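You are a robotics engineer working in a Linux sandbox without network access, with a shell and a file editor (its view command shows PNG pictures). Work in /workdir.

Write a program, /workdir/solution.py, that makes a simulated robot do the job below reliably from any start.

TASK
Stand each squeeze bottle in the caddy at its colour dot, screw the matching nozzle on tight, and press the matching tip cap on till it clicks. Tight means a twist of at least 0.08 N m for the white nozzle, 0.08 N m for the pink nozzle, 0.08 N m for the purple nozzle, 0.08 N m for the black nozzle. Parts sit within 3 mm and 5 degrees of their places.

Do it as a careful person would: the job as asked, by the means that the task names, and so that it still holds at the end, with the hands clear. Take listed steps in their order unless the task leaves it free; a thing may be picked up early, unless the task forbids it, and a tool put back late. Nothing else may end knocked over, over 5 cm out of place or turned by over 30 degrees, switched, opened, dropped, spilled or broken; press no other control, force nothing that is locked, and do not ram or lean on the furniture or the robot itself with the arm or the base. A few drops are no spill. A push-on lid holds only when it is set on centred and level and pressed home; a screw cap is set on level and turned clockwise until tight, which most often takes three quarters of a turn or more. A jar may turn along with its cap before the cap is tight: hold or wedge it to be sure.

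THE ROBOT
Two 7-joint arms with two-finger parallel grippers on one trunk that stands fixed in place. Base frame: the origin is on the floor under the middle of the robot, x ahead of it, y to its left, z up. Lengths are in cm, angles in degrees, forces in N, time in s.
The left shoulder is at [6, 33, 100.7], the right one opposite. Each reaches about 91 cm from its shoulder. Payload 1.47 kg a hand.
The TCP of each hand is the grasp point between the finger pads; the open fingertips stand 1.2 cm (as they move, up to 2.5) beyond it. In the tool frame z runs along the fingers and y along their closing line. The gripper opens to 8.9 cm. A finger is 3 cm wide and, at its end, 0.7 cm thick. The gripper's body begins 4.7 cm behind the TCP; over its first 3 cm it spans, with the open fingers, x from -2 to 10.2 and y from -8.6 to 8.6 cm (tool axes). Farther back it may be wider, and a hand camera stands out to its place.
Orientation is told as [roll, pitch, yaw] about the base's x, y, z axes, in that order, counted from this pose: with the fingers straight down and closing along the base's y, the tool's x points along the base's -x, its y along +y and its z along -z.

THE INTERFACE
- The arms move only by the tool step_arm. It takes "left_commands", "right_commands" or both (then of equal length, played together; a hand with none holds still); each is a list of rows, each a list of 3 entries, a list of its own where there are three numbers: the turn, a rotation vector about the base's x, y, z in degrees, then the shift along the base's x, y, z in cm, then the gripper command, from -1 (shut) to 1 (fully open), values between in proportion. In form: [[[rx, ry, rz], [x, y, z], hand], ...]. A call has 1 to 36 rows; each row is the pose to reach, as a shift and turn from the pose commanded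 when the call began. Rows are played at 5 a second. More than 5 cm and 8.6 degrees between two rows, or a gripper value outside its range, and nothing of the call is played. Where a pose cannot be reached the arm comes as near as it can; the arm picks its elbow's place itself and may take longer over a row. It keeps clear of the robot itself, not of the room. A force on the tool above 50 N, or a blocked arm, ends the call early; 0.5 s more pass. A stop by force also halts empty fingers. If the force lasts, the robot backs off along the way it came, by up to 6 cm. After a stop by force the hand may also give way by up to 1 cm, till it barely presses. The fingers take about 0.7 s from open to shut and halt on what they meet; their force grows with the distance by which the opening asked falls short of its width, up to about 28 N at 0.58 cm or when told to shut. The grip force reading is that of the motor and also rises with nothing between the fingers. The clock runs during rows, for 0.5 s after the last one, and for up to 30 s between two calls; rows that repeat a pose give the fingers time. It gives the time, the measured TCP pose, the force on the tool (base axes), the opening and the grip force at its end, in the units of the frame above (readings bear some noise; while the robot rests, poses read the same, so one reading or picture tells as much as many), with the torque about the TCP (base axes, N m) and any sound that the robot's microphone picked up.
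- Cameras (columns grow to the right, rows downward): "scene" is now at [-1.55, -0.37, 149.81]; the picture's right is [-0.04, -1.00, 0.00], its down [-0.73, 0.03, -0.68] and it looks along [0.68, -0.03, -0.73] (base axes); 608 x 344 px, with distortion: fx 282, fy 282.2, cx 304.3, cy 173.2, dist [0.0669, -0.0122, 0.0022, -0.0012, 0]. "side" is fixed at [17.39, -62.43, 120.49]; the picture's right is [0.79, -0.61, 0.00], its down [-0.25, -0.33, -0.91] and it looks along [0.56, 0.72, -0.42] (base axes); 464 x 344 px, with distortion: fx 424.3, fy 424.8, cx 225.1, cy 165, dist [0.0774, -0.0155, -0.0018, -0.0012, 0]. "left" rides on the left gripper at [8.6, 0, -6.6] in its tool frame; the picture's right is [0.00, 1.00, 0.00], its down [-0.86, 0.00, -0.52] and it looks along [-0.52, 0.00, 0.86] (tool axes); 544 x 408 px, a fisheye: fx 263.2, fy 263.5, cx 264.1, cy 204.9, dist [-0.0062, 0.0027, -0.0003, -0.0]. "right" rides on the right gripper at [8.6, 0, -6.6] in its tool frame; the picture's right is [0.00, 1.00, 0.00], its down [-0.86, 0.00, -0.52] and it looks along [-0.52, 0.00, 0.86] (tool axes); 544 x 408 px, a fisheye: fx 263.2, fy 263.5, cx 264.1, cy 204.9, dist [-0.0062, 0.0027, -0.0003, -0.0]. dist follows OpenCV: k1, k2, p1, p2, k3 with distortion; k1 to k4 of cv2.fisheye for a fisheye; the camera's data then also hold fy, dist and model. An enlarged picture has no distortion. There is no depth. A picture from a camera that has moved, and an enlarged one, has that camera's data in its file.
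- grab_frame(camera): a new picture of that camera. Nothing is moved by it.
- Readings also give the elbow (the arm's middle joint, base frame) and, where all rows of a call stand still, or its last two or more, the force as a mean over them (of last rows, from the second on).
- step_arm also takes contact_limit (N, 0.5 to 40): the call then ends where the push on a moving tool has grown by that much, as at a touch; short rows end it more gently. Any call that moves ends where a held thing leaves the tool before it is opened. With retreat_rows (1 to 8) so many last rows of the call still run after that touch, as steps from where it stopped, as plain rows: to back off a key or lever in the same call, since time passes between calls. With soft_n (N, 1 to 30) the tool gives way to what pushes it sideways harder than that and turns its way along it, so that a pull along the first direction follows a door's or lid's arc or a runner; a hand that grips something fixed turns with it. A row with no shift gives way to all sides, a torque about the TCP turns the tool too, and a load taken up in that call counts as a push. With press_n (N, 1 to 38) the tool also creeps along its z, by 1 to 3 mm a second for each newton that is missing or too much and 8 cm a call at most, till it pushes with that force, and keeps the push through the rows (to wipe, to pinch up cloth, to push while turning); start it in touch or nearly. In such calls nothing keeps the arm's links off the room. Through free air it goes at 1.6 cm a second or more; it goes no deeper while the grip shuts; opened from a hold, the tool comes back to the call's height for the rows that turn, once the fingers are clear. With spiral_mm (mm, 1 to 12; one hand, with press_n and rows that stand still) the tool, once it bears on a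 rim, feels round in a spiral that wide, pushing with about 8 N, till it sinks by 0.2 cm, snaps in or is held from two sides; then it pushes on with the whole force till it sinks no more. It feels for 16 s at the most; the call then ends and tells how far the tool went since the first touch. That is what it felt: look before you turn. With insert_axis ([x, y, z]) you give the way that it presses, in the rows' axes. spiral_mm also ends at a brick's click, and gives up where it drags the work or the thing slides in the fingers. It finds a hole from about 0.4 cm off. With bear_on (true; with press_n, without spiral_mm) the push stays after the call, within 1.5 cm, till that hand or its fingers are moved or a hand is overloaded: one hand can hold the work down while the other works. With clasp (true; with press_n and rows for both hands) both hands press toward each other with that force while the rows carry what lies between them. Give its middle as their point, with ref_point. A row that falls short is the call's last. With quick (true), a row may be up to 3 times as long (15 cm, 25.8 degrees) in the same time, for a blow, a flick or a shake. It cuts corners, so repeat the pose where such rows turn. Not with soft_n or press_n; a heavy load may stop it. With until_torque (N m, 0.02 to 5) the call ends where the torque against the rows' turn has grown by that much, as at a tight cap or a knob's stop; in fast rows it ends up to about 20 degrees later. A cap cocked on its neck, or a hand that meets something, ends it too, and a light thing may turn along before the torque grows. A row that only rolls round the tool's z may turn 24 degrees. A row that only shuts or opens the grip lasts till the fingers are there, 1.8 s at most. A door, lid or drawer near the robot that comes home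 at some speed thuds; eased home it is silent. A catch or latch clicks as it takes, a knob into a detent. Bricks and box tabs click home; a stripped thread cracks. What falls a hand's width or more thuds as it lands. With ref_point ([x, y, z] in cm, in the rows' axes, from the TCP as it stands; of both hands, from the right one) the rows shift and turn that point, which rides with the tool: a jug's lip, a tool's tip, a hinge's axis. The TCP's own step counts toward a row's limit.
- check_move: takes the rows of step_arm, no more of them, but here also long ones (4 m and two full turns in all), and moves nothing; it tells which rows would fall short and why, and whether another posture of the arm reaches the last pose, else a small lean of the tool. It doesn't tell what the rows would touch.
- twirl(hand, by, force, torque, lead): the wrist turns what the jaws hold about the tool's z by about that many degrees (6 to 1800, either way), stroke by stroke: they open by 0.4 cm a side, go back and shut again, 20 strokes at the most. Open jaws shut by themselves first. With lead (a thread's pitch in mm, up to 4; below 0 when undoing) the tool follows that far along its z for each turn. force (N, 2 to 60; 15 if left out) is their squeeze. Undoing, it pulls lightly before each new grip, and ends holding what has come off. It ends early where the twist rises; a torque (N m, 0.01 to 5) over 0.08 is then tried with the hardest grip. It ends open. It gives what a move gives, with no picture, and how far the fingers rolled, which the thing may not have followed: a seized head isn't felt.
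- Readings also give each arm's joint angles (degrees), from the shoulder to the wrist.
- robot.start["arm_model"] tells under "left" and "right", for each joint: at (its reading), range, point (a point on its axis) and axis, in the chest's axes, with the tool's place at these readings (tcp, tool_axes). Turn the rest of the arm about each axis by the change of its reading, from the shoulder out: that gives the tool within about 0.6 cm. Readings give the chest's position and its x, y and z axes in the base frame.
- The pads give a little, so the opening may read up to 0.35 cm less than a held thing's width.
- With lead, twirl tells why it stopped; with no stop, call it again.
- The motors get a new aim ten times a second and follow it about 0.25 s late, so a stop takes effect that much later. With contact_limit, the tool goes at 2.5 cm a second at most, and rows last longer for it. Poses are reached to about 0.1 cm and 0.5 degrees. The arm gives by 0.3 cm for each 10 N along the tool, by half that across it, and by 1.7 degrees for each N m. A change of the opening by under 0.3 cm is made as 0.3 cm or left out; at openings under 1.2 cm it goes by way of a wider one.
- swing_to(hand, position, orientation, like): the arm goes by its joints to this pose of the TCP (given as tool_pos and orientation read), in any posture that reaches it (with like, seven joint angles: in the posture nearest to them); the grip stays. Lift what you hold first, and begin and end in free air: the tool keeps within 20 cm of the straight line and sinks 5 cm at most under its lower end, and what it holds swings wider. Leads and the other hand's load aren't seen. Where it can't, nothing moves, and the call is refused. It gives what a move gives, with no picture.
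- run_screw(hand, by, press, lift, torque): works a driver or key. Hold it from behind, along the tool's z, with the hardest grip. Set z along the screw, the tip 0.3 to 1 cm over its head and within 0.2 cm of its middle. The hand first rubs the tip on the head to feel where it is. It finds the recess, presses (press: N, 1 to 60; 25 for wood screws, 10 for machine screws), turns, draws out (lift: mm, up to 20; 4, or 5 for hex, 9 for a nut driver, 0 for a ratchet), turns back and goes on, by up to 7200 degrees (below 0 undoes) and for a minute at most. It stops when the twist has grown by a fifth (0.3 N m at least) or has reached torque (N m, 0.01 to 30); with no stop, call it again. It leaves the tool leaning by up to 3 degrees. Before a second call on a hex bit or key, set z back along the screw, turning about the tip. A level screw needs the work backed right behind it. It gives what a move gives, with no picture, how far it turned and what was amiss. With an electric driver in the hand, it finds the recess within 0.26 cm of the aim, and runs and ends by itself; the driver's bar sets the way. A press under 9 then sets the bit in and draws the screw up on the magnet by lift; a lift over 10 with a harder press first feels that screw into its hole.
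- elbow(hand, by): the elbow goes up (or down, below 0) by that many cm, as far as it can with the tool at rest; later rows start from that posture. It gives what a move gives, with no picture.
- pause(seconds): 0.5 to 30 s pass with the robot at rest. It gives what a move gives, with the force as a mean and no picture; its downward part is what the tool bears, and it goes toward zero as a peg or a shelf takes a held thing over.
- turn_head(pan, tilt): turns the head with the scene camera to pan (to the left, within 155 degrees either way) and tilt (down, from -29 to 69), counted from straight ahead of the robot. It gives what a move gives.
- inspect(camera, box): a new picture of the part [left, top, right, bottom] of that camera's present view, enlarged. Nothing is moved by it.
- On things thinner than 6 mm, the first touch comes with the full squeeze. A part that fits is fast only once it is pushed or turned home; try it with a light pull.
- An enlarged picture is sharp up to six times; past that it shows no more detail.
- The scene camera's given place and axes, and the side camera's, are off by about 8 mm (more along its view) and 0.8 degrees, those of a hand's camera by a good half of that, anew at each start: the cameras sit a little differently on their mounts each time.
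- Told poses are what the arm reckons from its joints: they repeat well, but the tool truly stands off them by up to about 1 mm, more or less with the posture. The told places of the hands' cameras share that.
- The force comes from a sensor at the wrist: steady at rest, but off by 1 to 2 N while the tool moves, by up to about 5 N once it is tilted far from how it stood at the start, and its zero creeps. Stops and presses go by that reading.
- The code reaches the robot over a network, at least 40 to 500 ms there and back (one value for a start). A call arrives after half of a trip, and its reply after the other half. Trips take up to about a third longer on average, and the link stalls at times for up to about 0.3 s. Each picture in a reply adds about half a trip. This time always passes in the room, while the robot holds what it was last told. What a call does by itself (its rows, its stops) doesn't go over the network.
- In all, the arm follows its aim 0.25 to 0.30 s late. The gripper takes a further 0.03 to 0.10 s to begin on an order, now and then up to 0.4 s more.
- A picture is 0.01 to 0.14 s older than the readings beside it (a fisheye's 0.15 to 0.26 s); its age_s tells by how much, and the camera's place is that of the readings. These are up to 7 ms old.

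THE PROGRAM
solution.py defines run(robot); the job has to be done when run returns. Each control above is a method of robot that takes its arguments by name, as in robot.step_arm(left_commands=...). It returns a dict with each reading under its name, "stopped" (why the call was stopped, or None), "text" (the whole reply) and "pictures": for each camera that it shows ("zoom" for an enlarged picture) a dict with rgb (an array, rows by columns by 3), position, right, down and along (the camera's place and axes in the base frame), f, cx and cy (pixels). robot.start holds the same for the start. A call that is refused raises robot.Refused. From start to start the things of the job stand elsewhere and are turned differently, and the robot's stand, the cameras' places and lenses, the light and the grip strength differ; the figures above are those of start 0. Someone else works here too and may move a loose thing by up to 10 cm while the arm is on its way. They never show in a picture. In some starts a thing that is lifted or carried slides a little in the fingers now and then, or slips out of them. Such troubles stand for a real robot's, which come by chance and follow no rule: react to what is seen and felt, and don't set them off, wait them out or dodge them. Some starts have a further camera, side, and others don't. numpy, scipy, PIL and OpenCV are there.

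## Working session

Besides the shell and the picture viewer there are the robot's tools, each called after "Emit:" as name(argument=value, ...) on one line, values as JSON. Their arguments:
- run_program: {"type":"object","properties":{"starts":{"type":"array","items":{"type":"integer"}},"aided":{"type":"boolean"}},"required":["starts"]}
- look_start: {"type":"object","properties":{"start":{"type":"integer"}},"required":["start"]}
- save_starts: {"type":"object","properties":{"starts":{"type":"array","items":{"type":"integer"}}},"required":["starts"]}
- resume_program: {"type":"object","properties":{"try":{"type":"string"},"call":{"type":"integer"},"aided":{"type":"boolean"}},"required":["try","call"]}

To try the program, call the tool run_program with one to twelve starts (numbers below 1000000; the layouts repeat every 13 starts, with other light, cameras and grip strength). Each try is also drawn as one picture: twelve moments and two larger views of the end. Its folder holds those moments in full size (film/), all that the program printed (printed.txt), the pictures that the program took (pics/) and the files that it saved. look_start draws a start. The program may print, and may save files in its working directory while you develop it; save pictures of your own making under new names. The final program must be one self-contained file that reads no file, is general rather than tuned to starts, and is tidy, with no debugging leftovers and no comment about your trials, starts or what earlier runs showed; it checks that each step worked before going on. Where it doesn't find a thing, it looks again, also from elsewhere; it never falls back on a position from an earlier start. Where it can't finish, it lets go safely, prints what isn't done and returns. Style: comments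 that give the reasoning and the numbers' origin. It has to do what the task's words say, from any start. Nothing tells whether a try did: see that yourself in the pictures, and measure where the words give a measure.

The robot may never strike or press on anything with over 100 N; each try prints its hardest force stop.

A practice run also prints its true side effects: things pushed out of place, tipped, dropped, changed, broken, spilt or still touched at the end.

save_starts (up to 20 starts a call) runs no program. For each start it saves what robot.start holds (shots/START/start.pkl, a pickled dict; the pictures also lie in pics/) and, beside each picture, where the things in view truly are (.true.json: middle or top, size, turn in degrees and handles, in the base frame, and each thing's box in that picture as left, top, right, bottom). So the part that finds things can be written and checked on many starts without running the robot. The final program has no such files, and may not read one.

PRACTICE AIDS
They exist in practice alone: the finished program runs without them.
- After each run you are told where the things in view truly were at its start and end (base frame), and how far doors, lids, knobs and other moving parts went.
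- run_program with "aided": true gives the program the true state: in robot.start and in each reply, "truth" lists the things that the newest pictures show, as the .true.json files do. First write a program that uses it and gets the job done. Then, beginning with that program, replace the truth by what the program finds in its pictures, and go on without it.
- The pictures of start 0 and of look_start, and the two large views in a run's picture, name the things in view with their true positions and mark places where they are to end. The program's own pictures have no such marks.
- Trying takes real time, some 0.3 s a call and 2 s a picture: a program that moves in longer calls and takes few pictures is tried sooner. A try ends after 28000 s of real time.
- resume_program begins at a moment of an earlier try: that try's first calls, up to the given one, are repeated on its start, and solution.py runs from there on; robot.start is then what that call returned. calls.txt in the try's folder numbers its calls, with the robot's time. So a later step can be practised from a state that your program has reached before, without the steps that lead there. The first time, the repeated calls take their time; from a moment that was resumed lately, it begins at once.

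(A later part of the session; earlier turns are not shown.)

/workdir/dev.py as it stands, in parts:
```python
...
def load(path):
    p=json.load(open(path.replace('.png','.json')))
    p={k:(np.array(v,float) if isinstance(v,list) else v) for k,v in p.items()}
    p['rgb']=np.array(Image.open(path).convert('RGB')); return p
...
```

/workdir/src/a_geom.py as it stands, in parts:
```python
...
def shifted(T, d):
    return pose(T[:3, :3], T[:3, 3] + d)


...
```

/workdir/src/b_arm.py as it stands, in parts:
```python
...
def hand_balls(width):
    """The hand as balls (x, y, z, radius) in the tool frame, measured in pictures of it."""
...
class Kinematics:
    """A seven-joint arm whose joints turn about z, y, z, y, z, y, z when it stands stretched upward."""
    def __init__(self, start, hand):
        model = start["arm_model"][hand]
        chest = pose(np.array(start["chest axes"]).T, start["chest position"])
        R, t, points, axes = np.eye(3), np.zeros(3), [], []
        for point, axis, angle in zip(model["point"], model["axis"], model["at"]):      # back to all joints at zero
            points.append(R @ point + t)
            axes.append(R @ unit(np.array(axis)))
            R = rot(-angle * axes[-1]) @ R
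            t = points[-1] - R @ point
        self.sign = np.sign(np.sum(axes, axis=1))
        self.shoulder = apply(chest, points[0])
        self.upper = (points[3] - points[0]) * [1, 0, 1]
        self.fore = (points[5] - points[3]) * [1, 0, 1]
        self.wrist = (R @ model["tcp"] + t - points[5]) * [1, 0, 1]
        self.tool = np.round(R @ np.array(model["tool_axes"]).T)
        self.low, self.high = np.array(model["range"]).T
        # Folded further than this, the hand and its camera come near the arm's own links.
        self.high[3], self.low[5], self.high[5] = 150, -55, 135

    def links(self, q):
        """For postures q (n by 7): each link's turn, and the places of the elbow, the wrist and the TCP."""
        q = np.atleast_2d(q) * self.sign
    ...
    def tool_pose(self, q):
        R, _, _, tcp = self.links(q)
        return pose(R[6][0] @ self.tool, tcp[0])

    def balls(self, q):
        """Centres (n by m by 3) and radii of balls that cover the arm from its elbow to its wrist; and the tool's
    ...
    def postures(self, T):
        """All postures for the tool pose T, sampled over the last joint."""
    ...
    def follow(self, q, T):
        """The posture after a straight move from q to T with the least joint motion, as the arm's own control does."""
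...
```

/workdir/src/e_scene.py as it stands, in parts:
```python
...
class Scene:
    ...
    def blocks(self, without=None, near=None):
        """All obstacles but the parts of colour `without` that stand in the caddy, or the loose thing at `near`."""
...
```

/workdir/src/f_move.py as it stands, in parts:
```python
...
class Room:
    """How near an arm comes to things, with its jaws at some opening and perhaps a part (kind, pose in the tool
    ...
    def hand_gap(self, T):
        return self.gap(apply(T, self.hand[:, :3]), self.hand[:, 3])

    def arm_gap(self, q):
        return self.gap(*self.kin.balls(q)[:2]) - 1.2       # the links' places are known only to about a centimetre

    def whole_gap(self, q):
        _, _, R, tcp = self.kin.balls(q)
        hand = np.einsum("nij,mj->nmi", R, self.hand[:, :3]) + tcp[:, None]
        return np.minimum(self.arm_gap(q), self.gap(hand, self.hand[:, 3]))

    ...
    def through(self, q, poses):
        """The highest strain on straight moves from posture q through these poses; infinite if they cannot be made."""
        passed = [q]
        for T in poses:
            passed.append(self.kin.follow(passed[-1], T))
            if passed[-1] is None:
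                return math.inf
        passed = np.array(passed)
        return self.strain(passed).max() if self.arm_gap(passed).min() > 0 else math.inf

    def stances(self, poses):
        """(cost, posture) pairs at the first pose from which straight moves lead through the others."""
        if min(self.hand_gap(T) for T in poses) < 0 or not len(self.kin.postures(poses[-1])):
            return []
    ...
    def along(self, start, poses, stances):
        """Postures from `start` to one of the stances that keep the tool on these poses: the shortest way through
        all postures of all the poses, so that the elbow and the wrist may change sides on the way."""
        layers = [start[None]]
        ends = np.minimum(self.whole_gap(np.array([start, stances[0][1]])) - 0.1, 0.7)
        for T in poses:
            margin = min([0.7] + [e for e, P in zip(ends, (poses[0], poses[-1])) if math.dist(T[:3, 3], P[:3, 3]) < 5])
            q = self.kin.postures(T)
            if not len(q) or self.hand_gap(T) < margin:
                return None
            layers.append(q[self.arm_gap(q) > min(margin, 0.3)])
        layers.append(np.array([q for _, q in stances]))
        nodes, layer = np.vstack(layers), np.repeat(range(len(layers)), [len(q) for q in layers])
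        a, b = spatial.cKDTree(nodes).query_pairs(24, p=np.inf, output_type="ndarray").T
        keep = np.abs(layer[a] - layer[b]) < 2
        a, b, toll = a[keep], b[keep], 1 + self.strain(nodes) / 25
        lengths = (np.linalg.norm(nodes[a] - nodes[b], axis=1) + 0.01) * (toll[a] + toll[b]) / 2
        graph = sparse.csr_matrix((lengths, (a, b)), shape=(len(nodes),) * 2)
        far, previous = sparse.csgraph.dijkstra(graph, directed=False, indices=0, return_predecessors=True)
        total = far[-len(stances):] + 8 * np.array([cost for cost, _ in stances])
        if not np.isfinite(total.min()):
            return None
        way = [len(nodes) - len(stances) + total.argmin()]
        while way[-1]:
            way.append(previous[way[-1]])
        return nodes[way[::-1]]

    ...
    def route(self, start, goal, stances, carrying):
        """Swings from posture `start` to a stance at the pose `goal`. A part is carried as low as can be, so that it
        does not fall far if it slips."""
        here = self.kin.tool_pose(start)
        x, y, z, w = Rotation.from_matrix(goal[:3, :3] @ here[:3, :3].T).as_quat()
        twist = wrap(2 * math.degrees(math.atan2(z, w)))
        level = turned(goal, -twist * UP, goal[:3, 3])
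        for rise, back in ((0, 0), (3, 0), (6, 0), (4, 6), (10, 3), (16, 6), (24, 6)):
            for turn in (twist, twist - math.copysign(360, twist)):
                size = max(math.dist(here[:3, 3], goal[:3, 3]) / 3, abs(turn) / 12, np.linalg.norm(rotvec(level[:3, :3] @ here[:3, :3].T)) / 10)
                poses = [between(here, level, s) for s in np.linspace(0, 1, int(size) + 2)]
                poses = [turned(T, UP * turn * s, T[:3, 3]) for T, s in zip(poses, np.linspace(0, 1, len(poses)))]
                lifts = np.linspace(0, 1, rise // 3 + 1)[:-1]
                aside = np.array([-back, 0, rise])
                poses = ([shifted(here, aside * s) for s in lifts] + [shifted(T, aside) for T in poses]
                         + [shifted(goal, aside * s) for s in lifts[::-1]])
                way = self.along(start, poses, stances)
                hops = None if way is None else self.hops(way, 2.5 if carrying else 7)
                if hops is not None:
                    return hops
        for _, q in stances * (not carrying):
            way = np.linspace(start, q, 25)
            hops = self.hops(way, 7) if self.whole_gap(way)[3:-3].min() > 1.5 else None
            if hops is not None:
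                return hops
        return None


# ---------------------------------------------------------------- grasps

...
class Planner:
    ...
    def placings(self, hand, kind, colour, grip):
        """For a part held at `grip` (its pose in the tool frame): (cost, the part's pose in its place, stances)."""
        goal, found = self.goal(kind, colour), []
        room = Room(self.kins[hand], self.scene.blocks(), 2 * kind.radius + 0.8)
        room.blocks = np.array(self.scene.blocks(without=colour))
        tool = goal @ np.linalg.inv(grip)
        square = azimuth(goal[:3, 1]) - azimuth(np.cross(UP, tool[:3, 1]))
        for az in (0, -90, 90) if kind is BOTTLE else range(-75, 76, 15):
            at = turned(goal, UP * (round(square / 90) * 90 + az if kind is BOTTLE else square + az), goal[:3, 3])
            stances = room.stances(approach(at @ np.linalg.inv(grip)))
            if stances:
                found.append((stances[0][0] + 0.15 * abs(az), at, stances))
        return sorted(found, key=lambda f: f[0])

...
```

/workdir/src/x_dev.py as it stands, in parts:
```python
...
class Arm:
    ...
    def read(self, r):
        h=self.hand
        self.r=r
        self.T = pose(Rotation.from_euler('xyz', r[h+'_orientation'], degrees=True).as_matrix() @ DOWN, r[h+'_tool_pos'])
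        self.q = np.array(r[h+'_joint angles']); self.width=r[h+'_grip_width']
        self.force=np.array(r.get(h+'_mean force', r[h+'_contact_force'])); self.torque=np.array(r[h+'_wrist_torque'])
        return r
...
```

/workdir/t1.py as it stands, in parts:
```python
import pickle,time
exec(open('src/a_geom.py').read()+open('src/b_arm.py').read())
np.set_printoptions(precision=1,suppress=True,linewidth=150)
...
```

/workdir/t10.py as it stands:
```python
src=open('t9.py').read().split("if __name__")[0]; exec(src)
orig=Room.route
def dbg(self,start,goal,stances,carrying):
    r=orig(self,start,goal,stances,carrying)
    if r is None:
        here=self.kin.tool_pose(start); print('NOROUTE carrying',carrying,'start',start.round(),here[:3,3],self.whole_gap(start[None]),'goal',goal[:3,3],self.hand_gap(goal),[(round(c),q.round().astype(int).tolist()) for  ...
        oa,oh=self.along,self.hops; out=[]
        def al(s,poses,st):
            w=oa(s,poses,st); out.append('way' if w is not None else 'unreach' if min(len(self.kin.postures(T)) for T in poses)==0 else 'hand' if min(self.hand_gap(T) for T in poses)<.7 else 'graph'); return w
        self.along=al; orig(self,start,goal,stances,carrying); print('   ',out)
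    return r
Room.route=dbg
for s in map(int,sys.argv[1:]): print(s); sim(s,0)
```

```bash
cd /workdir && cat e9.py t4.py summ.py mont.py; python summ.py 0 1 2 3 2>&1 | head -120
```

```text
def run(robot):
    W=World(left=22); W.blocks['bottles']=(70,0,0,20,60,0,83)
    arms=[Arm(robot,h,W) for h in ('left','right')]
    out={'start':{k:v for k,v in robot.start.items()},'shots':[],'touch':[]}
    tr={t['name']:t for t in robot.start['truth']}
    def park(a):
        s=1 if a.hand=='left' else -1
        a.travel(pose(tool_axes(20*s,15),[33,48*s,110]))
    def keep(a,tag,r):
        out['shots'].append(dict(tag=tag,hand=a.hand,T=a.T.copy(),width=a.width,pic=list(r['pictures'].values())[0],truth=r['truth'],q=a.q.copy()))
        for t in r['truth']: tr[t['name']]=t
    def shot(a,tag,X,half):
        p=dict(START0['pictures'][a.hand]); R=a.T[:3,:3]
        p.update(position=a.T[:3,3]+R@[8.6,0,-6.6],right=R[:,1],down=R@[-.857,0,-.516],along=R@[-.516,0,.857])
        u,v=dproject(p,X); u=np.clip(u,half,544-half); v=np.clip(v,half,408-half)
        keep(a,tag,robot.inspect(camera=a.hand,box=[int(b) for b in (u-half,v-half,u+half,v+half)]))
    def go(a,T):
        try: a.travel(T); a.line(T,hold=2); return True
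        except Exception as e: print('skip',e); return False
    park(arms[0]); a=arms[1]
    R=tool_axes(0,48); go(a,pose(R,np.array([66,5,116])-R@[8.6,0,-6.6]))
    shot(a,'wide',[70,5,74],200)
    for box in ([80,235,200,355],[335,235,455,355]): keep(a,'finger',robot.inspect(camera=a.hand,box=box))
    for w,box in ((5.0,[165,215,365,355]),(1.5,[204,215,324,335])):
        a.jaws(w); a.line(a.T,hold=1); keep(a,'finger',robot.inspect(camera=a.hand,box=box))
    a.jaws(6.5)
    c=np.array(tr['bottle caddy']['centre']); yaw=tr['bottle caddy']['yaw']
    for i,az,ln in ((2,0,48),(2,35,55),(3,-15,60),(1,15,40)):
        P=pocket(i,c[:2],yaw)+[0,0,77.2]; R=tool_axes(az,ln)
        if go(a,pose(R,P+[0,0,12]-heading(az)*5)): shot(a,'caddy',P,90)
    loose=[t for t in tr.values() if any(k in t['name'] for k in ('squeeze','nozzle','tip cap'))]
    bott=np.array([t['centre'] for t in loose if 'squeeze' in t['name']])
    b=np.array(tr['white squeeze bottle']['centre'])
    for az,ln in ((-20,48),(25,55),(60,48)):
        if go(a,pose(tool_axes(az,ln),b+[0,0,9]-heading(az)*6)): shot(a,'white squeeze bottle',b+[0,0,1],80)
    b=np.array(tr['purple squeeze bottle']['centre'])
    for az,ln in ((-10,60),(35,48)):
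        if go(a,pose(tool_axes(az,ln),b+[0,0,9]-heading(az)*6)): shot(a,'purple squeeze bottle',b+[0,0,1],80)
    for kind in ('nozzle','tip cap'):
        t=min((t for t in loose if kind in t['name'] and t['tilt']>45),key=lambda t:math.hypot(t['centre'][0]-6,t['centre'][1]+33)); b=np.array(t['centre'])
        for az in (-120,-40,40,120):
            if go(a,pose(tool_axes(az,0),b+[0,0,12])): shot(a,t['name'],b,45)
    del W.blocks['bottles']
    P=np.array([t['centre'][:2] for t in loose]); G=np.array([(x,y) for x in range(55,68) for y in range(int(c[1])-16,int(c[1])+6)])
    d=np.minimum(np.linalg.norm(G[:,None]-P,axis=2).min(1),np.linalg.norm(G[:,None]-bott[:,:2],axis=2).min(1)-5); spot=G[d.argmax()]; print('spot',spot,d.max())
    W.blocks['bottles']=(70,0,0,20,60,0,83)
    a.jaws(1.5)
    for az in (0,120):
        go(a,pose(tool_axes(az,0),np.r_[spot,88])); T=a.T.copy()
        a.line(pose(T[:3,:3],np.r_[spot,77.3]),hold=2); f0=a.force[2]
        for z in np.arange(77.0,76.0,-0.1):
            a.line(pose(T[:3,:3],np.r_[spot,z]),hold=3); print(f'cmd {z:.2f} read {a.T[2,3]:.2f} F {a.force[2]-f0:.1f}',end='; ')
            if a.force[2]-f0>6: break
        shot(a,'touch',a.T[:3,3],60); p=out['shots'][-1]['pic']; print('\noffset',np.array(p['position'])-apply(a.T,[8.6,0,-6.6]))
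        a.line(T)
    if len(sys.argv)>=0 and abs(c[1])<0.01:
        a.jaws(3.0); go(a,pose(tool_axes(0,45),[55,-14,100])); l=arms[0]
        R=tool_axes(-90,100)
        if go(l,pose(tool_axes(-75,75),[42,14,108])):
            for w in (3.0,):
                shot(l,'hand',apply(a.T,[0,0,-10]),150); out['shots'][-1]['other']=(a.T.copy(),a.q.copy(),a.width)
            for az,ln in ((60,70),(90,30)):
                if go(a,pose(tool_axes(az,ln),[50,-10,102])):
                    shot(l,'hand',apply(a.T,[0,0,-7]),130); out['shots'][-1]['other']=(a.T.copy(),a.q.copy(),a.width)
    pickle.dump(out,open('data.pkl','wb'))
import sys
exec(open('lib.py').read())
N=pose(np.array([[0,1,0],[-.8557,0,-.5174],[-.5174,0,.8557]]).T,[8.6,0,-6.6])
def plate(hx,ys,z0,z1,r,tx=0):
    return np.array([(sx*(hx+(tx if sz<0 else 0)-r+r*math.cos(a)),y,z+sz*(r*math.sin(a)-r)) for y in ys for sx in(-1,1) for z,sz in((z0,-1),(z1,1)) for a in np.radians([0,22.5,45,67.5,90])])
def build(g,w):
    a,b,hx,r1,px,c,r2,L,t,k,bx,d89,d5,L1,f,tb,tp,ty,x0,sl=g; tip=tip_reach(w)+(d89 if w>8 else d5 if w>4 else 0); out=[]
    for s in (-1,1):
        P=[plate(hx,(s*(w/2+a),s*(w/2+b)),tip-L1,tip,r1,tb),plate(px,(s*(w/2+f),s*(w/2+a+.1)),tip-L,tip-c,r2,tp)+[x0,0,0],np.array(list(itertools.product((-bx,bx),(s*(w/2+a+.1),s*(w/2+t)),(tip-4.0,tip-k))))]
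        for p in P: p[:,1]+=s*ty*(tip-p[:,2])/4.5
        out+=P
    return out
g=[.2,.7,1.6,.4,1.45,.13,.25,3.3,1.4,1.15,.8,0,0,3.6,0,0,0,0,0,0]
def scr(w):
    return [(np.eye(4),[cuboid((-2,2),(-8,8),(-9,tip_reach(w)-3.05))])]
obs=[];Ts=[];names=[]
for s in [f"013_start{i}" for i in range(6)]+[f"014_start{i}" for i in (0,2,3)]:
    d=pickle.load(open(f'runs/{s}/data.pkl','rb'))
    for h in ('right','left'):
        S=[(View(sh['pic'],N),sh['width']) for sh in d['shots'] if sh['tag']=='finger' and sh['hand']==h]
        if not S: continue
        T,sc=fit(np.eye(4),[(v,[Piece(p) for p in build(g,w)],()) for v,w in S],np.eye(3)*0.9)
        obs+=[(len(Ts),v,w,[(T,scr(w)[0][1])]) for v,w in S]; Ts.append(T); names.append((s,h))
sig=np.full(len(g),.1); sig[[7,13,14,15,16,17,18,19]]=1e-5
g,e,Ts=bundle(build,g,sig,obs,Ts,[1,1,1,2,2,2],(12,10,8,6,4,3,2,2,1.5,1.5))
print(dict(zip('a,b,hx,r1,px,c,r2,L,t,k,bx,d89,d5,L1,f,tb,tp,ty,x0,sl'.split(','),g.round(3).tolist())))
R=[]
for n,T in zip(names,Ts):
    M=np.linalg.inv(T)@N; R.append(np.r_[M[:3,3]-N[:3,3],rotvec(M[:3,:3]@N[:3,:3].T)])
print(np.mean(R[:12],0),np.std(R[:12],0))
pickle.dump({n:np.linalg.inv(T)@N for n,T in zip(names,Ts)},open('mounts.pkl','wb'))
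sheet([draw(v,[(Ts[k],[Piece(p) for p in build(g,w)],_)],s=1.5,gamma=.5) for k,v,w,_ in (obs[52],obs[55])],'v/m.png',2)
import pickle, json, sys, glob, os
for s in sorted(int(x) for x in os.listdir('shots')):
    if len(sys.argv)>1 and str(s) not in sys.argv[1:]: continue
    d=pickle.load(open(f'shots/{s}/start.pkl','rb'))
    print('== start',s, d['left_tool_pos'], d['right_tool_pos'], d['left_orientation'],d['right_orientation'], d['head pan, tilt'], d['chest position'], list(d['pictures']))
    print('  ', d['left_joint angles'], d['right_joint angles'], d['arm_model']['left']['point'][0])
    th={}
    for f in glob.glob(f'shots/{s}/pics/*.true.json'):
        for t in json.load(open(f))['things']:
            th[(t['name'],tuple(t['centre']))]=t
    for k in sorted(th):
        t=th[k]; print('   ',t['name'],t['centre'],t['size'],t['yaw'],t['tilt'],t['foot_top_z'], {a:b for a,b in t.items() if a not in ('name','centre','size','yaw','tilt','foot_top_z','box')} or '')
import sys
from PIL import Image, ImageDraw
def mont(files,out,cols=3,scale=1.0,label=True):
    ims=[Image.open(f).convert('RGB') for f in files]
    ims=[im.resize((int(im.width*scale),int(im.height*scale)),Image.LANCZOS) if scale!=1 else im for im in ims]
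    w=max(i.width for i in ims);h=max(i.height for i in ims)
    M=Image.new('RGB',(w*min(cols,len(ims)),h*((len(ims)+cols-1)//cols)))
    d=ImageDraw.Draw(M)
    for i,im in enumerate(ims):
        M.paste(im,((i%cols)*w,(i//cols)*h))
        if label: d.text(((i%cols)*w+3,(i//cols)*h+3),files[i].split('/')[-1],fill=(255,255,0))
    M.save(out)
if __name__=='__main__':
    mont(sys.argv[4:],sys.argv[1],int(sys.argv[2]),float(sys.argv[3]))
== start 0 [36.21, 14.86, 108.14] [43.11, -16.64, 101.56] [0.1, 0.1, -0.1] [0.0, 0.0, 0.0] [-2.4, 47.3] [0.0, -0.0, 100.7] ['scene', 'right', 'left', 'side']
   [61.5, -27.1, -23.5, 121.4, -10.5, 83.9, -138.5] [82.7, -23.5, -50.7, 122.7, -18.7, 73.5, -140.1] [6.0, 33.0, 0.0]
    black nozzle [62.6, 10.5, 75.3] [2.6, 2.6, 3.5] 48.0 90 [74.0, 76.6] 
    black squeeze bottle [53.5, 14.8, 77.8] [3.7, 3.7, 7.6] 90.0 0 [74.0, 81.6] 
    black tip cap [50.4, -8.1, 74.7] [1.4, 1.4, 1.6] -90.0 90 [74.0, 75.4] 
    bottle caddy [80.0, 0.0, 75.6] [25.0, 7.5, 3.2] -82.0 0 [74.0, 77.2] 
    green dosing cup [54.2, -43.0, 76.0] [4.2, 4.2, 4.0] 180.0 0 [74.0, 78.0] 
    green dosing cup [54.2, -36.4, 76.0] [4.2, 4.2, 4.0] 180.0 0 [74.0, 78.0] 
    green dosing cup [54.2, -29.8, 76.0] [4.2, 4.2, 4.0] 180.0 0 [74.0, 78.0] 
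    pink nozzle [60.0, -11.7, 75.3] [2.6, 2.6, 3.5] -81.0 90 [74.0, 76.6] 
    pink squeeze bottle [70.6, -2.0, 77.8] [3.7, 3.7, 7.6] -103.0 0 [74.0, 81.6] 
    pink tip cap [62.4, 1.7, 74.7] [1.4, 1.4, 1.6] 167.0 90 [74.0, 75.4] 
    purple nozzle [71.2, 17.2, 75.3] [2.6, 2.6, 3.5] 170.0 90 [74.0, 76.6] 
    purple squeeze bottle [61.8, -23.6, 77.8] [3.7, 3.7, 7.6] -7.0 0 [74.0, 81.6] 
    purple tip cap [49.0, -23.2, 74.7] [1.4, 1.4, 1.6] -96.0 90 [74.0, 75.4] 
    white nozzle [71.0, -15.1, 75.7] [2.6, 2.6, 3.5] 179.0 0 [74.0, 77.5] 
    white squeeze bottle [70.5, -9.7, 77.8] [3.7, 3.7, 7.6] -172.0 0 [74.0, 81.6] 
    white tip cap [59.2, -6.5, 74.7] [1.4, 1.4, 1.6] 108.0 90 [74.0, 75.4] 
== start 1 [30.16, 64.98, 99.27] [45.63, -7.75, 100.94] [0.0, 0.0, 0.0] [0.0, 0.0, -0.1] [7.9, 46.8] [-0.01, 0.01, 100.68] ['scene', 'right', 'left', 'side']
   [-54.1, -14.1, 1.1, 127.4, 0.3, 66.7, 126.8] [27.0, -1.3, 5.4, 111.4, 0.1, 69.9, -147.5] [6.0, 33.0, 0.0]
    black nozzle [70.6, 10.2, 75.3] [2.6, 2.6, 3.5] -60.0 90 [74.0, 76.6] 
    black squeeze bottle [53.9, 25.8, 77.8] [3.7, 3.7, 7.6] 36.0 0 [74.0, 81.6] 
    black tip cap [57.3, 12.2, 74.7] [1.4, 1.4, 1.6] -98.0 90 [74.0, 75.4] 
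    bottle caddy [79.2, 10.0, 75.6] [25.0, 7.5, 3.2] -87.0 0 [74.0, 77.2] 
    green dosing cup [54.2, -28.0, 76.0] [4.2, 4.2, 4.0] 180.0 0 [74.0, 78.0] 
    green dosing cup [54.2, -21.4, 76.0] [4.2, 4.2, 4.0] 180.0 0 [74.0, 78.0] 
    green dosing cup [54.2, -14.8, 76.0] [4.2, 4.2, 4.0] 180.0 0 [74.0, 78.0] 
    pink nozzle [59.5, 2.1, 75.3] [2.6, 2.6, 3.5] -177.0 90 [74.0, 76.6] 
    pink squeeze bottle [68.8, 25.6, 77.8] [3.7, 3.7, 7.6] 0.0 0 [74.0, 81.6] 
    pink tip cap [59.7, 7.8, 74.7] [1.4, 1.4, 1.6] -106.0 90 [74.0, 75.4] 
    purple nozzle [66.4, 18.1, 75.3] [2.6, 2.6, 3.5] 153.0 90 [74.0, 76.6] 
    purple squeeze bottle [67.5, -7.9, 77.8] [3.7, 3.7, 7.6] 105.0 0 [74.0, 81.6] 
    purple tip cap [54.8, -2.1, 74.7] [1.4, 1.4, 1.6] 36.0 90 [74.0, 75.4] 
    white nozzle [69.8, 2.7, 75.3] [2.6, 2.6, 3.5] -133.0 90 [74.0, 76.6] 
    white squeeze bottle [56.7, -8.4, 77.8] [3.7, 3.7, 7.6] 100.0 0 [74.0, 81.6] 
    white tip cap [59.1, 28.5, 74.7] [1.4, 1.4, 1.6] 97.0 90 [74.0, 75.4] 
== start 2 [42.68, 28.11, 103.08] [44.75, -11.73, 99.7] [0.0, 0.0, 0.0] [0.0, 0.1, -0.1] [3.0, 48.8] [-0.0, 0.01, 100.68] ['scene', 'right', 'left', 'side']
   [55.9, -28.7, -39.3, 126.7, -18.2, 76.9, -155.6] [35.4, -6.2, -6.4, 118.8, -0.7, 67.5, -150.5] [6.0, 33.0, 0.0]
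    black nozzle [70.0, 8.3, 75.3] [2.6, 2.6, 3.5] 16.0 90 [74.0, 76.6] 
    black squeeze bottle [70.7, 34.3, 77.8] [3.7, 3.7, 7.6] -16.0 0 [74.0, 81.6] 
    black tip cap [52.9, 6.7, 74.7] [1.4, 1.4, 1.6] -161.0 90 [74.0, 75.4] 
    bottle caddy [78.8, 9.7, 75.6] [25.0, 7.5, 3.2] -86.0 0 [74.0, 77.2] 
    green dosing cup [54.2, -28.0, 76.0] [4.2, 4.2, 4.0] 180.0 0 [74.0, 78.0] 
    green dosing cup [54.2, -21.4, 76.0] [4.2, 4.2, 4.0] 180.0 0 [74.0, 78.0] 
    green dosing cup [54.2, -14.8, 76.0] [4.2, 4.2, 4.0] 180.0 0 [74.0, 78.0] 
    pink nozzle [63.1, 5.1, 75.3] [2.6, 2.6, 3.5] -90.0 90 [74.0, 76.6] 
    pink squeeze bottle [77.2, 32.7, 77.8] [3.7, 3.7, 7.6] -156.0 0 [74.0, 81.6] 
    pink tip cap [56.0, 20.8, 74.7] [1.4, 1.4, 1.6] -3.0 90 [74.0, 75.4] 
    purple nozzle [65.9, 26.1, 75.3] [2.6, 2.6, 3.5] -170.0 90 [74.0, 76.6] 
    purple squeeze bottle [67.5, -0.4, 77.8] [3.7, 3.7, 7.6] 13.0 0 [74.0, 81.6] 
    purple tip cap [51.9, 12.0, 74.7] [1.4, 1.4, 1.6] 56.0 90 [74.0, 75.4] 
    white nozzle [70.7, 16.3, 75.3] [2.6, 2.6, 3.5] 86.0 90 [74.0, 76.6] 
    white squeeze bottle [55.6, -3.1, 77.8] [3.7, 3.7, 7.6] -63.0 0 [74.0, 81.6] 
    white tip cap [63.0, 15.2, 74.7] [1.4, 1.4, 1.6] -4.0 90 [74.0, 75.4] 
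== start 3 [45.66, 31.39, 102.43] [38.99, -3.47, 106.59] [0.0, 0.0, 0.0] [0.0, 0.0, 0.0] [5.9, 47.4] [0.01, 0.01, 100.69] ['scene', 'right', 'left', 'side']
   [67.4, -29.7, -53.4, 122.6, -24.0, 77.4, -156.4] [38.1, -7.2, 3.5, 108.5, 0.4, 78.6, -138.5] [6.0, 33.0, 0.0]
    black nozzle [55.4, 22.2, 75.3] [2.6, 2.6, 3.5] 88.0 90 [74.0, 76.6] 
    black squeeze bottle [71.1, 24.0, 77.8] [3.7, 3.7, 7.6] -92.0 0 [74.0, 81.6] 
    black tip cap [58.3, 3.4, 74.8] [1.4, 1.4, 1.6] 173.0 0 [74.0, 75.6] 
    bottle caddy [80.6, 17.7, 75.6] [25.0, 7.5, 3.2] -86.0 0 [74.0, 77.2] 
    green dosing cup [54.2, -16.4, 76.0] [4.2, 4.2, 4.0] 180.0 0 [74.0, 78.0] 
    green dosing cup [54.2, -9.8, 76.0] [4.2, 4.2, 4.0] 180.0 0 [74.0, 78.0] 
    label card [62.0, 63.0, 91.1] [12.7, 7.6, 0.2] -90.0 0 [90.9, 91.3] 
    pink nozzle [64.7, 16.5, 75.3] [2.6, 2.6, 3.5] 68.0 90 [74.0, 76.6] 
    pink squeeze bottle [73.7, 37.6, 77.8] [3.7, 3.7, 7.6] -4.0 0 [74.0, 81.6] 
    pink tip cap [57.2, 37.1, 74.7] [1.4, 1.4, 1.6] -140.0 90 [74.0, 75.4] 
    purple nozzle [60.3, 30.0, 75.3] [2.6, 2.6, 3.5] 1.0 90 [74.0, 76.6] 
    purple squeeze bottle [68.4, -1.9, 77.8] [3.7, 3.7, 7.6] 67.0 0 [74.0, 81.6] 
    purple tip cap [65.7, 4.2, 74.7] [1.4, 1.4, 1.6] -86.0 90 [74.0, 75.4] 
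    white nozzle [71.4, 18.1, 75.7] [2.6, 2.6, 3.5] 174.0 0 [74.0, 77.5] 
    white squeeze bottle [61.8, 8.8, 77.8] [3.7, 3.7, 7.6] -176.0 0 [74.0, 81.6] 
    white tip cap [60.0, 23.6, 74.7] [1.4, 1.4, 1.6] 22.0 90 [74.0, 75.4] 
```

View /workdir/start0/pics/000_scene.png

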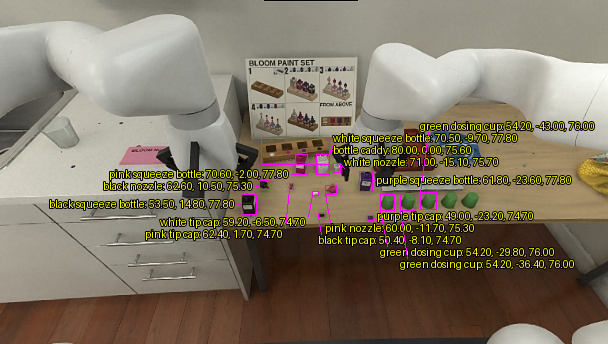

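```bash
cd /workdir && python - <<'E'
import re
s=open('src/b_arm.py').read()
s=s.replace("""        self.high[3], self.low[5], self.high[5] = 150, -55, 135
""","""        self.high[3], self.low[5], self.high[5] = 150, -55, 135
        # The elbow is kept above the arm, where it is clear of the table and the trunk.
        self.low[:3], self.high[[0, 2]] = (-125, -75, -125), 125
""")
open('src/b_arm.py','w').write(s)
s=open('src/f_move.py').read()
s=s.replace("""        room = Room(self.kins[hand], self.scene.blocks(), 2 * kind.radius + 0.8)
        room.blocks = np.array(self.scene.blocks(without=colour))
""","""        room = Room(self.kins[hand], self.scene.blocks(without=colour), 2 * kind.radius + 0.8)
""")
open('src/f_move.py','w').write(s)
E
python - <<'E'
import pickle
d=pickle.load(open('/workdir/shots/0/start.pkl','rb')); print(d['arm_model']['right']['range'], d.keys())
E
export OMP_NUM_THREADS=1; (timeout 550 python t10.py 0 1 2 > /tmp/a.txt 2>&1 &  timeout 550 python t10.py 3 4 5 > /tmp/b.txt 2>&1; wait); cat /tmp/a.txt /tmp/b.txt | cut -c1-420
```

```text
[[-175.0, 175.0], [-116.0, 118.0], [-175.0, 175.0], [-3.0, 181.0], [-175.0, 175.0], [-95.0, 178.0], [-175.0, 175.0]] dict_keys(['stopped', 'text', 't', 'left_tool_pos', 'left_orientation', 'left_contact_force', 'left_wrist_torque', 'left_grip_width', 'left_gripper_force', 'left_joint angles', 'left_elbow', 'right_tool_pos', 'right_orientation', 'right_contact_force', 'right_wrist_torque', 'right_grip_width', 'right_gripper_force', 'right_joint angles', 'right_elbow', 'chest position', 'chest axes', 'head pan, tilt', 'pictures', 'arm_model'])
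0
NOROUTE carrying True start [ 54.  61.  -4.  51.   4.  68. 135.] [ 49.04 -22.81  79.66] [2.93] goal [69.28 -4.54 86.35] 3.750006103515625 [(1, [40, 51, 5, 91, -124, 70, 147]), (2, [25, 54, 24, 93, -134, 79, 141]), (4, [11, 62, 44, 94, -147, 88, 132]), (7, [59, 53, -20, 90, -112, 57, 153])]
    ['unreach', 'unreach', 'unreach', 'unreach', 'unreach', 'unreach', 'graph', 'unreach', 'unreach', 'unreach', 'unreach', 'unreach', 'unreach', 'unreach']
1
2
3
4
NOROUTE carrying False start [ 55.  74. -60.  54.  28.  36.  42.] [81.96  1.14 90.49] [2.54] goal [73.87 -5.7  82.93] 2.7278586769104005 [(3, [31, 64, 1, 48, -13, 52, -147]), (6, [41, 65, -21, 48, 12, 51, -156]), (7, [20, 67, 28, 46, -41, 57, -138]), (13, [11, 76, 62, 43, -75, 68, -132])]
    ['unreach', 'unreach', 'unreach', 'unreach', 'unreach', 'unreach', 'unreach', 'unreach', 'unreach', 'unreach', 'unreach', 'unreach', 'unreach', 'unreach']
NOROUTE carrying True start [  31.   66.    1.   48.  -13.   49. -146.] [73.87 -5.7  79.93] [1.97] goal [71.67 13.48 88.7 ] 8.716804496765137 [(1, [14, 29, 6, 109, -145, 33, 153]), (6, [-3, 31, 25, 110, -145, 38, 144]), (12, [31, 30, -13, 107, -146, 28, 162]), (12, [53, 48, -33, 116, 24, -41, 15])]
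    ['unreach', 'unreach', 'unreach', 'unreach', 'unreach', 'unreach', 'unreach', 'graph', 'unreach', 'unreach', 'unreach', 'unreach', 'unreach', 'unreach']
NOROUTE carrying True start [  31.   66.    1.   48.  -13.   49. -146.] [73.87 -5.7  79.93] [1.97] goal [71.99 10.61 88.7 ] 8.70158480834961 [(0, [25, 34, 3, 103, -115, 44, 138]), (3, [49, 37, -27, 102, -108, 32, 144]), (3, [3, 37, 30, 105, -122, 55, 132]), (3, [62, 60, -33, 90, 86, -32, -30])]
    ['unreach', 'unreach', 'unreach', 'unreach', 'unreach', 'unreach', 'unreach', 'graph', 'unreach', 'unreach', 'unreach', 'unreach', 'unreach', 'unreach']
NOROUTE carrying True start [  31.   66.    1.   48.  -13.   49. -146.] [73.87 -5.7  79.93] [1.97] goal [73.05  7.93 88.7 ] 7.480528964996338 [(3, [15, 46, 26, 90, -105, 69, 126]), (3, [56, 47, -31, 90, -75, 42, 126]), (4, [3, 52, 44, 90, -115, 79, 123]), (6, [-7, 64, 63, 92, -129, 91, 117])]
    ['unreach', 'unreach', 'unreach', 'unreach', 'unreach', 'unreach', 'unreach', 'graph', 'unreach', 'unreach', 'unreach', 'unreach', 'unreach', 'unreach']
NOROUTE carrying False start [  31.   66.    1.   48.  -13.   49. -146.] [73.87 -5.7  79.93] [1.98] goal [82.23 13.01 90.49] 2.2419363403320314 [(8, [58, 82, -80, 64, 50, 43, 39]), (14, [57, 96, -102, 62, 77, 56, 33])]
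    ['unreach', 'unreach', 'unreach', 'unreach', 'unreach', 'unreach', 'unreach', 'unreach', 'unreach', 'unreach', 'unreach', 'unreach', 'unreach', 'unreach']
5
```

```bash
cd /workdir && python - <<'E'
s=open('src/f_move.py').read()
a=s.index("        for T in poses:\n            margin"); b=s.index("        layers.append(np.array([q for _, q in stances]))")
s=s[:a]+'''        for T in poses:
            margin = min([0.7] + [e for e, P in zip(ends, (poses[0], poses[-1])) if math.dist(T[:3, 3], P[:3, 3]) < 5])
            for nearer in range(0, 13, 2):          # some turns of the tool are in reach only nearer to the robot
                q = self.kin.postures(shifted(T, [-nearer, 0, 0]))
                if len(q) > 3:
                    break
            if not len(q) or self.hand_gap(shifted(T, [-nearer, 0, 0])) < margin:
                return None
            layers.append(q[self.arm_gap(q) > min(margin, 0.3)])
'''+s[b:]
a=s.index("        for _, q in stances * (not carrying):"); b=s.index("# ---------------------------------------------------------------- grasps")
s=s[:a]+'''        # Failing that: rise and draw back, swing the joints straight over, and come down again.
        for (rise, back), (_, q) in itertools.product(((0, 0), (6, 4), (12, 8), (20, 12), (28, 16)), stances):
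            legs = [[start], [q]]
            for leg, s in itertools.product(legs, (0.25, 0.5, 0.75, 1)):
                further = self.kin.follow(leg[-1], shifted(self.kin.tool_pose(leg[0]), [-back * s, 0, rise * s]))
                leg += [further] if further is not None and rise else []
            way = np.array([*legs[0], *np.linspace(legs[0][-1], legs[1][-1], 30)[1:-1], *legs[1][::-1]])
            hops = self.hops(way, 7) if self.whole_gap(way)[3:-3].min() > 1.5 else None
            if hops is not None:
                return hops
        return None


'''+s[b:]
open('src/f_move.py','w').write(s)
E
python - <<'E'
exec(open('/workdir/lib.py').read())
st=pickle.load(open('/workdir/shots/0/start.pkl','rb')); k=Kinematics(st,'right'); H=hand_balls(8.9)
for q6 in (-95,-85,-75,-65,-55,120,135,150):
    out=[]
    for q7 in (0,45,90,135,180):
        c,r,R,t=k.balls(np.array([[0,30,0,80,0,q6,q7]],float)); h=H[:,:3]@R[0].T+t[0]
        out.append((np.linalg.norm(h[:,None]-c[0,:9],axis=2)-r[:9]-H[:,3:]).min())
    print(q6,np.array(out))
E
export OMP_NUM_THREADS=1; (timeout 550 python t9.py 0 0 1 2 3 4 5 6 > /tmp/a.txt 2>&1 &  timeout 550 python t9.py 0 7 8 9 10 11 12 > /tmp/b.txt 2>&1; wait); cat /tmp/a.txt /tmp/b.txt | cut -c1-620
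```

```text
-95 [-0.3 -0.3 -0.3 -0.3 -0.3]
-85 [0.89 0.89 0.89 0.89 0.89]
-75 [2.09 2.09 2.09 2.09 2.09]
-65 [3.25 3.25 3.25 3.25 3.25]
-55 [3.84 3.84 3.84 3.84 3.84]
120 [3.84 3.84 3.84 3.84 3.84]
135 [3.84 3.84 3.42 3.84 3.01]
150 [ 2.25  2.25  1.65  2.25 -0.7 ]
0 10s pub:r1/l48/7,3^3 whb:r1/l48/3,3^3 pib:r2/l48/3,1 blb:r6/l38/3,3 whn:r1/l48/2,1 [r l60 60>70 6] pin:r3/l78/4,8 [r l48 60>70 11] bln:l12/l78/4,4 [r l48 60>70 4] pun:l22/l78/5,5 [l l48 15>70 4] pit:l1/l90/2,4 put:l2/l90/4,4^5 wht:l2/l90/4,5^4 blt:l3/l90/4,4^2
1 10s blb:r3/l48/3,1 pub:r6/l48/8,9 pib:l9/l48/4,1 whb:l2/l48/5,2 pun:l4/l70/3,4 [l l48 30>70 3] pin:l4/l70/7,6 [l l48 45>70 5] whn:l5/l70/6,7 [l l48 0>70 6] bln:l14/l90/4,11 [l l48 0>70 3] blt:l2/l90/3,4^2 put:l2/l90/9,9^5 pit:l3/l90/5,4 MOVE wht:l/7,2/0s wht:l5/l90/6,13^10
2 10s pub:r6/l48/5,7 pib:l11/l48/4,1 blb:l4/l48/3,2 whb:l5/l48/1,2 pun:l3/l78/10,11^6 [l l48 30>70 1] pin:l3/l70/4,6 [l l48 45>70 5] whn:l5/l78/4,4 [l l48 60>70 5] MOVE bln:l/10,5/2s bln:l2/l78/5,11^6 [l l48 0>70 5] blt:l1/l90/2,4 put:l2/l90/9,8^5 wht:l5/l90/5,4 pit:l7/l90/5,5
3 9s blb:l9/l48/3,2 whb:l2/l48/3,2 pub:l2/l48/2,1 pib:l6/l48/3,2 whn:l1/l48/2,2 [l l48 60>70 4] bln:l2/l78/2,5 [l l48 30>70 2] pun:l3/l70/3,3 [l l48 45>70 5] pin:l4/l70/3,5 [l l48 45>70 4] blt:l1/l48/3,1 put:l3/l90/5,4 wht:l5/l90/4,6 MOVE pit:l/9,4/1s pit:l4/l90/6,12^10
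4 18s pub:r3/l48/3,2 pib:l10/l48/4,1 whb:l4/l48/3,4 blb:l8/l48/4,2 pun:l2/l78/5,6 [l l48 15>70 5] whn:l6/l70/7,7 [l l48 30>70 4] pin:r10/l78/3,4 [l l48 30>70 4] bln:r11/l70/3,5^5 [r l48 45>70 7] pit:r0/l90/4,10^2 put:r1/l90/10,13^10 blt:r2/l90/10,10^2 wht:l10/l48/4,1
5 9s pub:r4/l48/3,4^3 whb:r6/l58/4,1 blb:r4/l48/5,2 pib:l41/l48/4,5^2 whn:l1/l48/3,2 [l l48 45>70 5] pin:l1/l48/2,2 [l l48 45>70 2] bln:l2/l78/3,5^2 [l l48 0>70 4] pun:l2/l78/2,4 [l l48 30>70 2] blt:l0/l90/8,11^16 pit:l3/l90/4,3 put:l4/l90/7,5 wht:l4/l90/5,5
6 8s whb:r2/l48/3,2 pib:r2/l48/2,2 pub:r3/l48/2,2 blb:r4/l48/2,2 whn:r2/l78/5,11^3 [r l48 60>70 15] pin:r2/l78/4,5 [r l48 75>70 8] pun:r10/l78/4,5 [r l48 75>70 9] bln:l14/l90/3,4 [r l48 75>70 4] wht:r0/l90/7,4 pit:r2/l90/8,7 put:r3/l90/5,5 blt:r4/l90/5,4
7 13s pib:r1/l48/3,1 pub:r3/l48/3,3 blb:r5/l48/5,3 whb:l9/l48/5,1 pun:l2/l78/6,9^2 [l l48 0>70 3] bln:l2/l78/2,4 [r l48 30>70 3] pin:r2/l78/2,9 [r l48 60>70 6] whn:r3/l78/5,6^2 [r l48 60>70 12] pit:r0/l90/2,6 put:r2/l90/4,6 blt:r3/l90/8,6 wht:r4/l48/2,2
8 10s pub:r3/l48/3,3 whb:l10/l48/3,2 pib:l19/l38/3,3 blb:r25/l58/5,3 bln:r4/l70/5,6 [r l48 60>70 5] pun:l10/l90/3,9 [l l48 15>70 5] whn:l16/l90/2,5 [l l48 30>70 8] pin:l31/l70/3,4 [l l48 30>70 2] put:l0/l90/5,9 pit:l1/l90/18,11^10 wht:l2/l90/11,4 blt:l6/l90/10,9^3
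9 11s blb:r1/l48/3,1 pub:r2/l48/2,2 whb:l11/l48/3,2 pib:l17/l38/3,3 bln:l3/l78/4,6^2 [l l48 0>70 4] pun:l4/l70/4,6 [l l48 30>70 3] pin:l5/l78/3,5 [l l48 30>70 4] whn:l11/l90/5,9 [l l48 15>70 9] wht:l3/l48/5,2 blt:l3/l90/2,5 put:l3/l90/8,7 pit:l6/l90/9,9^9
10 10s pub:r2/l48/3,1 blb:r3/l48/4,2 whb:l11/l48/3,4 pib:l4/l48/2,1 bln:l3/l78/5,7^2 [l l48 30>70 3] pun:l3/l78/2,4 [l l48 45>70 5] whn:l5/l60/3,4 [l l48 60>70 5] pin:l6/l90/3,7 [l l48 45>70 5] blt:l2/l90/3,8 pit:l4/l90/8,9^2 wht:l6/l90/5,4 put:r8/l90/3,9
11 11s pub:r2/l48/4,5 whb:l10/l48/3,3 blb:l5/l48/3,2 pib:l5/l48/2,2 pun:l2/l48/2,2 [l l48 30>70 4] bln:l3/l78/2,4^2 [l l48 15>70 4] whn:l7/l78/4,9 [l l48 45>70 6] pin:r9/l90/4,4 [r l48 60>70 11] put:r1/l90/2,7 pit:r1/l48/3,1 blt:r2/l90/2,6 wht:r3/l90/9,7^5
12 12s blb:r3/l48/4,3 pub:r3/l48/2,2 whb:l10/l48/4,3^2 pib:l5/l48/5,3 pun:l1/l48/2,2 [l l48 30>70 2] bln:l3/l78/2,6 [l l48 0>70 6] pin:l5/l70/4,5 [l l48 45>70 5] whn:r15/l78/3,5^2 [l l48 45>70 5] blt:l2/l90/5,12^4 put:l3/l90/11,10^2 pit:l5/l90/16,10^4 wht:l5/l90/5,5
```

```bash
cd /workdir && df -h . | tail -1; ls runs runs/014_start0 runs/014_start0/pics | head -60; head -5 runs/014_start0/calls.txt | cut -c1-250; cat runs/014_start0/pics/$(ls runs/014_start0/pics | grep json | sed -n 6p) | head -c 900; grep -h -o "stopped[^\n]*" runs/0{05,06,07,08,09,10,11,12}*/printed.txt | sort | uniq -c | sort -rn | head -12 | cut -c1-260; cat e8.py
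```

```text
/dev/vda        252G  1.7G   80G   3% /
runs:
002_start1
003_start0
004_start0
005_start0
006_start0
007_start0
008_start0
009_start0
010_start0
011_start0
012_start0
013_start0
013_start1
013_start2
013_start3
013_start4
013_start5
014_start0
014_start2
014_start3

runs/014_start0:
calls.txt
data.pkl
film
film.png
pics
printed.txt
solution.py

runs/014_start0/pics:
000_left.json
000_left.png
000_right.json
000_right.png
000_scene.json
000_scene.png
000_side.json
000_side.png
012_zoom.json
012_zoom.png
013_zoom.json
013_zoom.png
015_zoom.json
015_zoom.png
018_zoom.json
018_zoom.png
022_zoom.json
022_zoom.png
026_zoom.json
026_zoom.png
030_zoom.json
030_zoom.png
036_zoom.json
036_zoom.png
044_zoom.json
044_zoom.png
050_zoom.json
050_zoom.png
1 1.7 s swing_to
2 3.4 s swing_to
3 5.1 s swing_to
4 6.8 s swing_to
5 8.5 s swing_to
{"position": [66.08, 4.98, 116.04], "right": [0.0008, -1.0, 0.0025], "down": [-0.9586, -0.0014, -0.2849], "along": [0.2849, -0.0021, -0.9586], "f": 737.5, "cx": 728.0, "cy": -67.9, "age_s": 0.174}      5 stopped i
      1 stopped', 'text', 't', 'left_tool_pos', 'left_orie
def run(robot):
    W=World(left=22); W.blocks['bottles']=(70,0,0,20,60,0,85)
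    arms=[Arm(robot,h,W) for h in ('left','right')]
    out={'start':{k:v for k,v in robot.start.items()},'shots':[]}
    def park(a):
        s=1 if a.hand=='left' else -1
        a.travel(pose(tool_axes(20*s,15),[33,48*s,110]))
    def keep(a,tag,r):
        out['shots'].append(dict(tag=tag,hand=a.hand,T=a.T.copy(),width=a.width,pic=list(r['pictures'].values())[0],truth=r['truth']))
    park(arms[0])
    for a in arms[::-1]:
        R=tool_axes(0,31); T=pose(R,np.array([66,5,116])-R@[8.6,0,-6.6])
        a.travel(T); a.line(T,hold=2)
        keep(a,'frame',robot.grab_frame(camera=a.hand))
        if a.hand=='right':
            seen=[t for t in out['shots'][-1]['truth'] if any(k in t['name'] for k in ('squeeze','nozzle','tip cap'))]
            keep(a,'survey',robot.inspect(camera=a.hand,box=[94,70,434,340]))
        for box in ([80,235,200,355],[335,235,455,355]):
            keep(a,'finger',robot.inspect(camera=a.hand,box=box))
        for w,box in ((5.0,[165,215,365,355]),(1.5,[204,215,324,335])):
            a.jaws(w); a.line(a.T,hold=1)
            keep(a,'finger',robot.inspect(camera=a.hand,box=box))
        a.jaws(8.9); park(a)
    pickle.dump(out,open('data.pkl','wb'))
```

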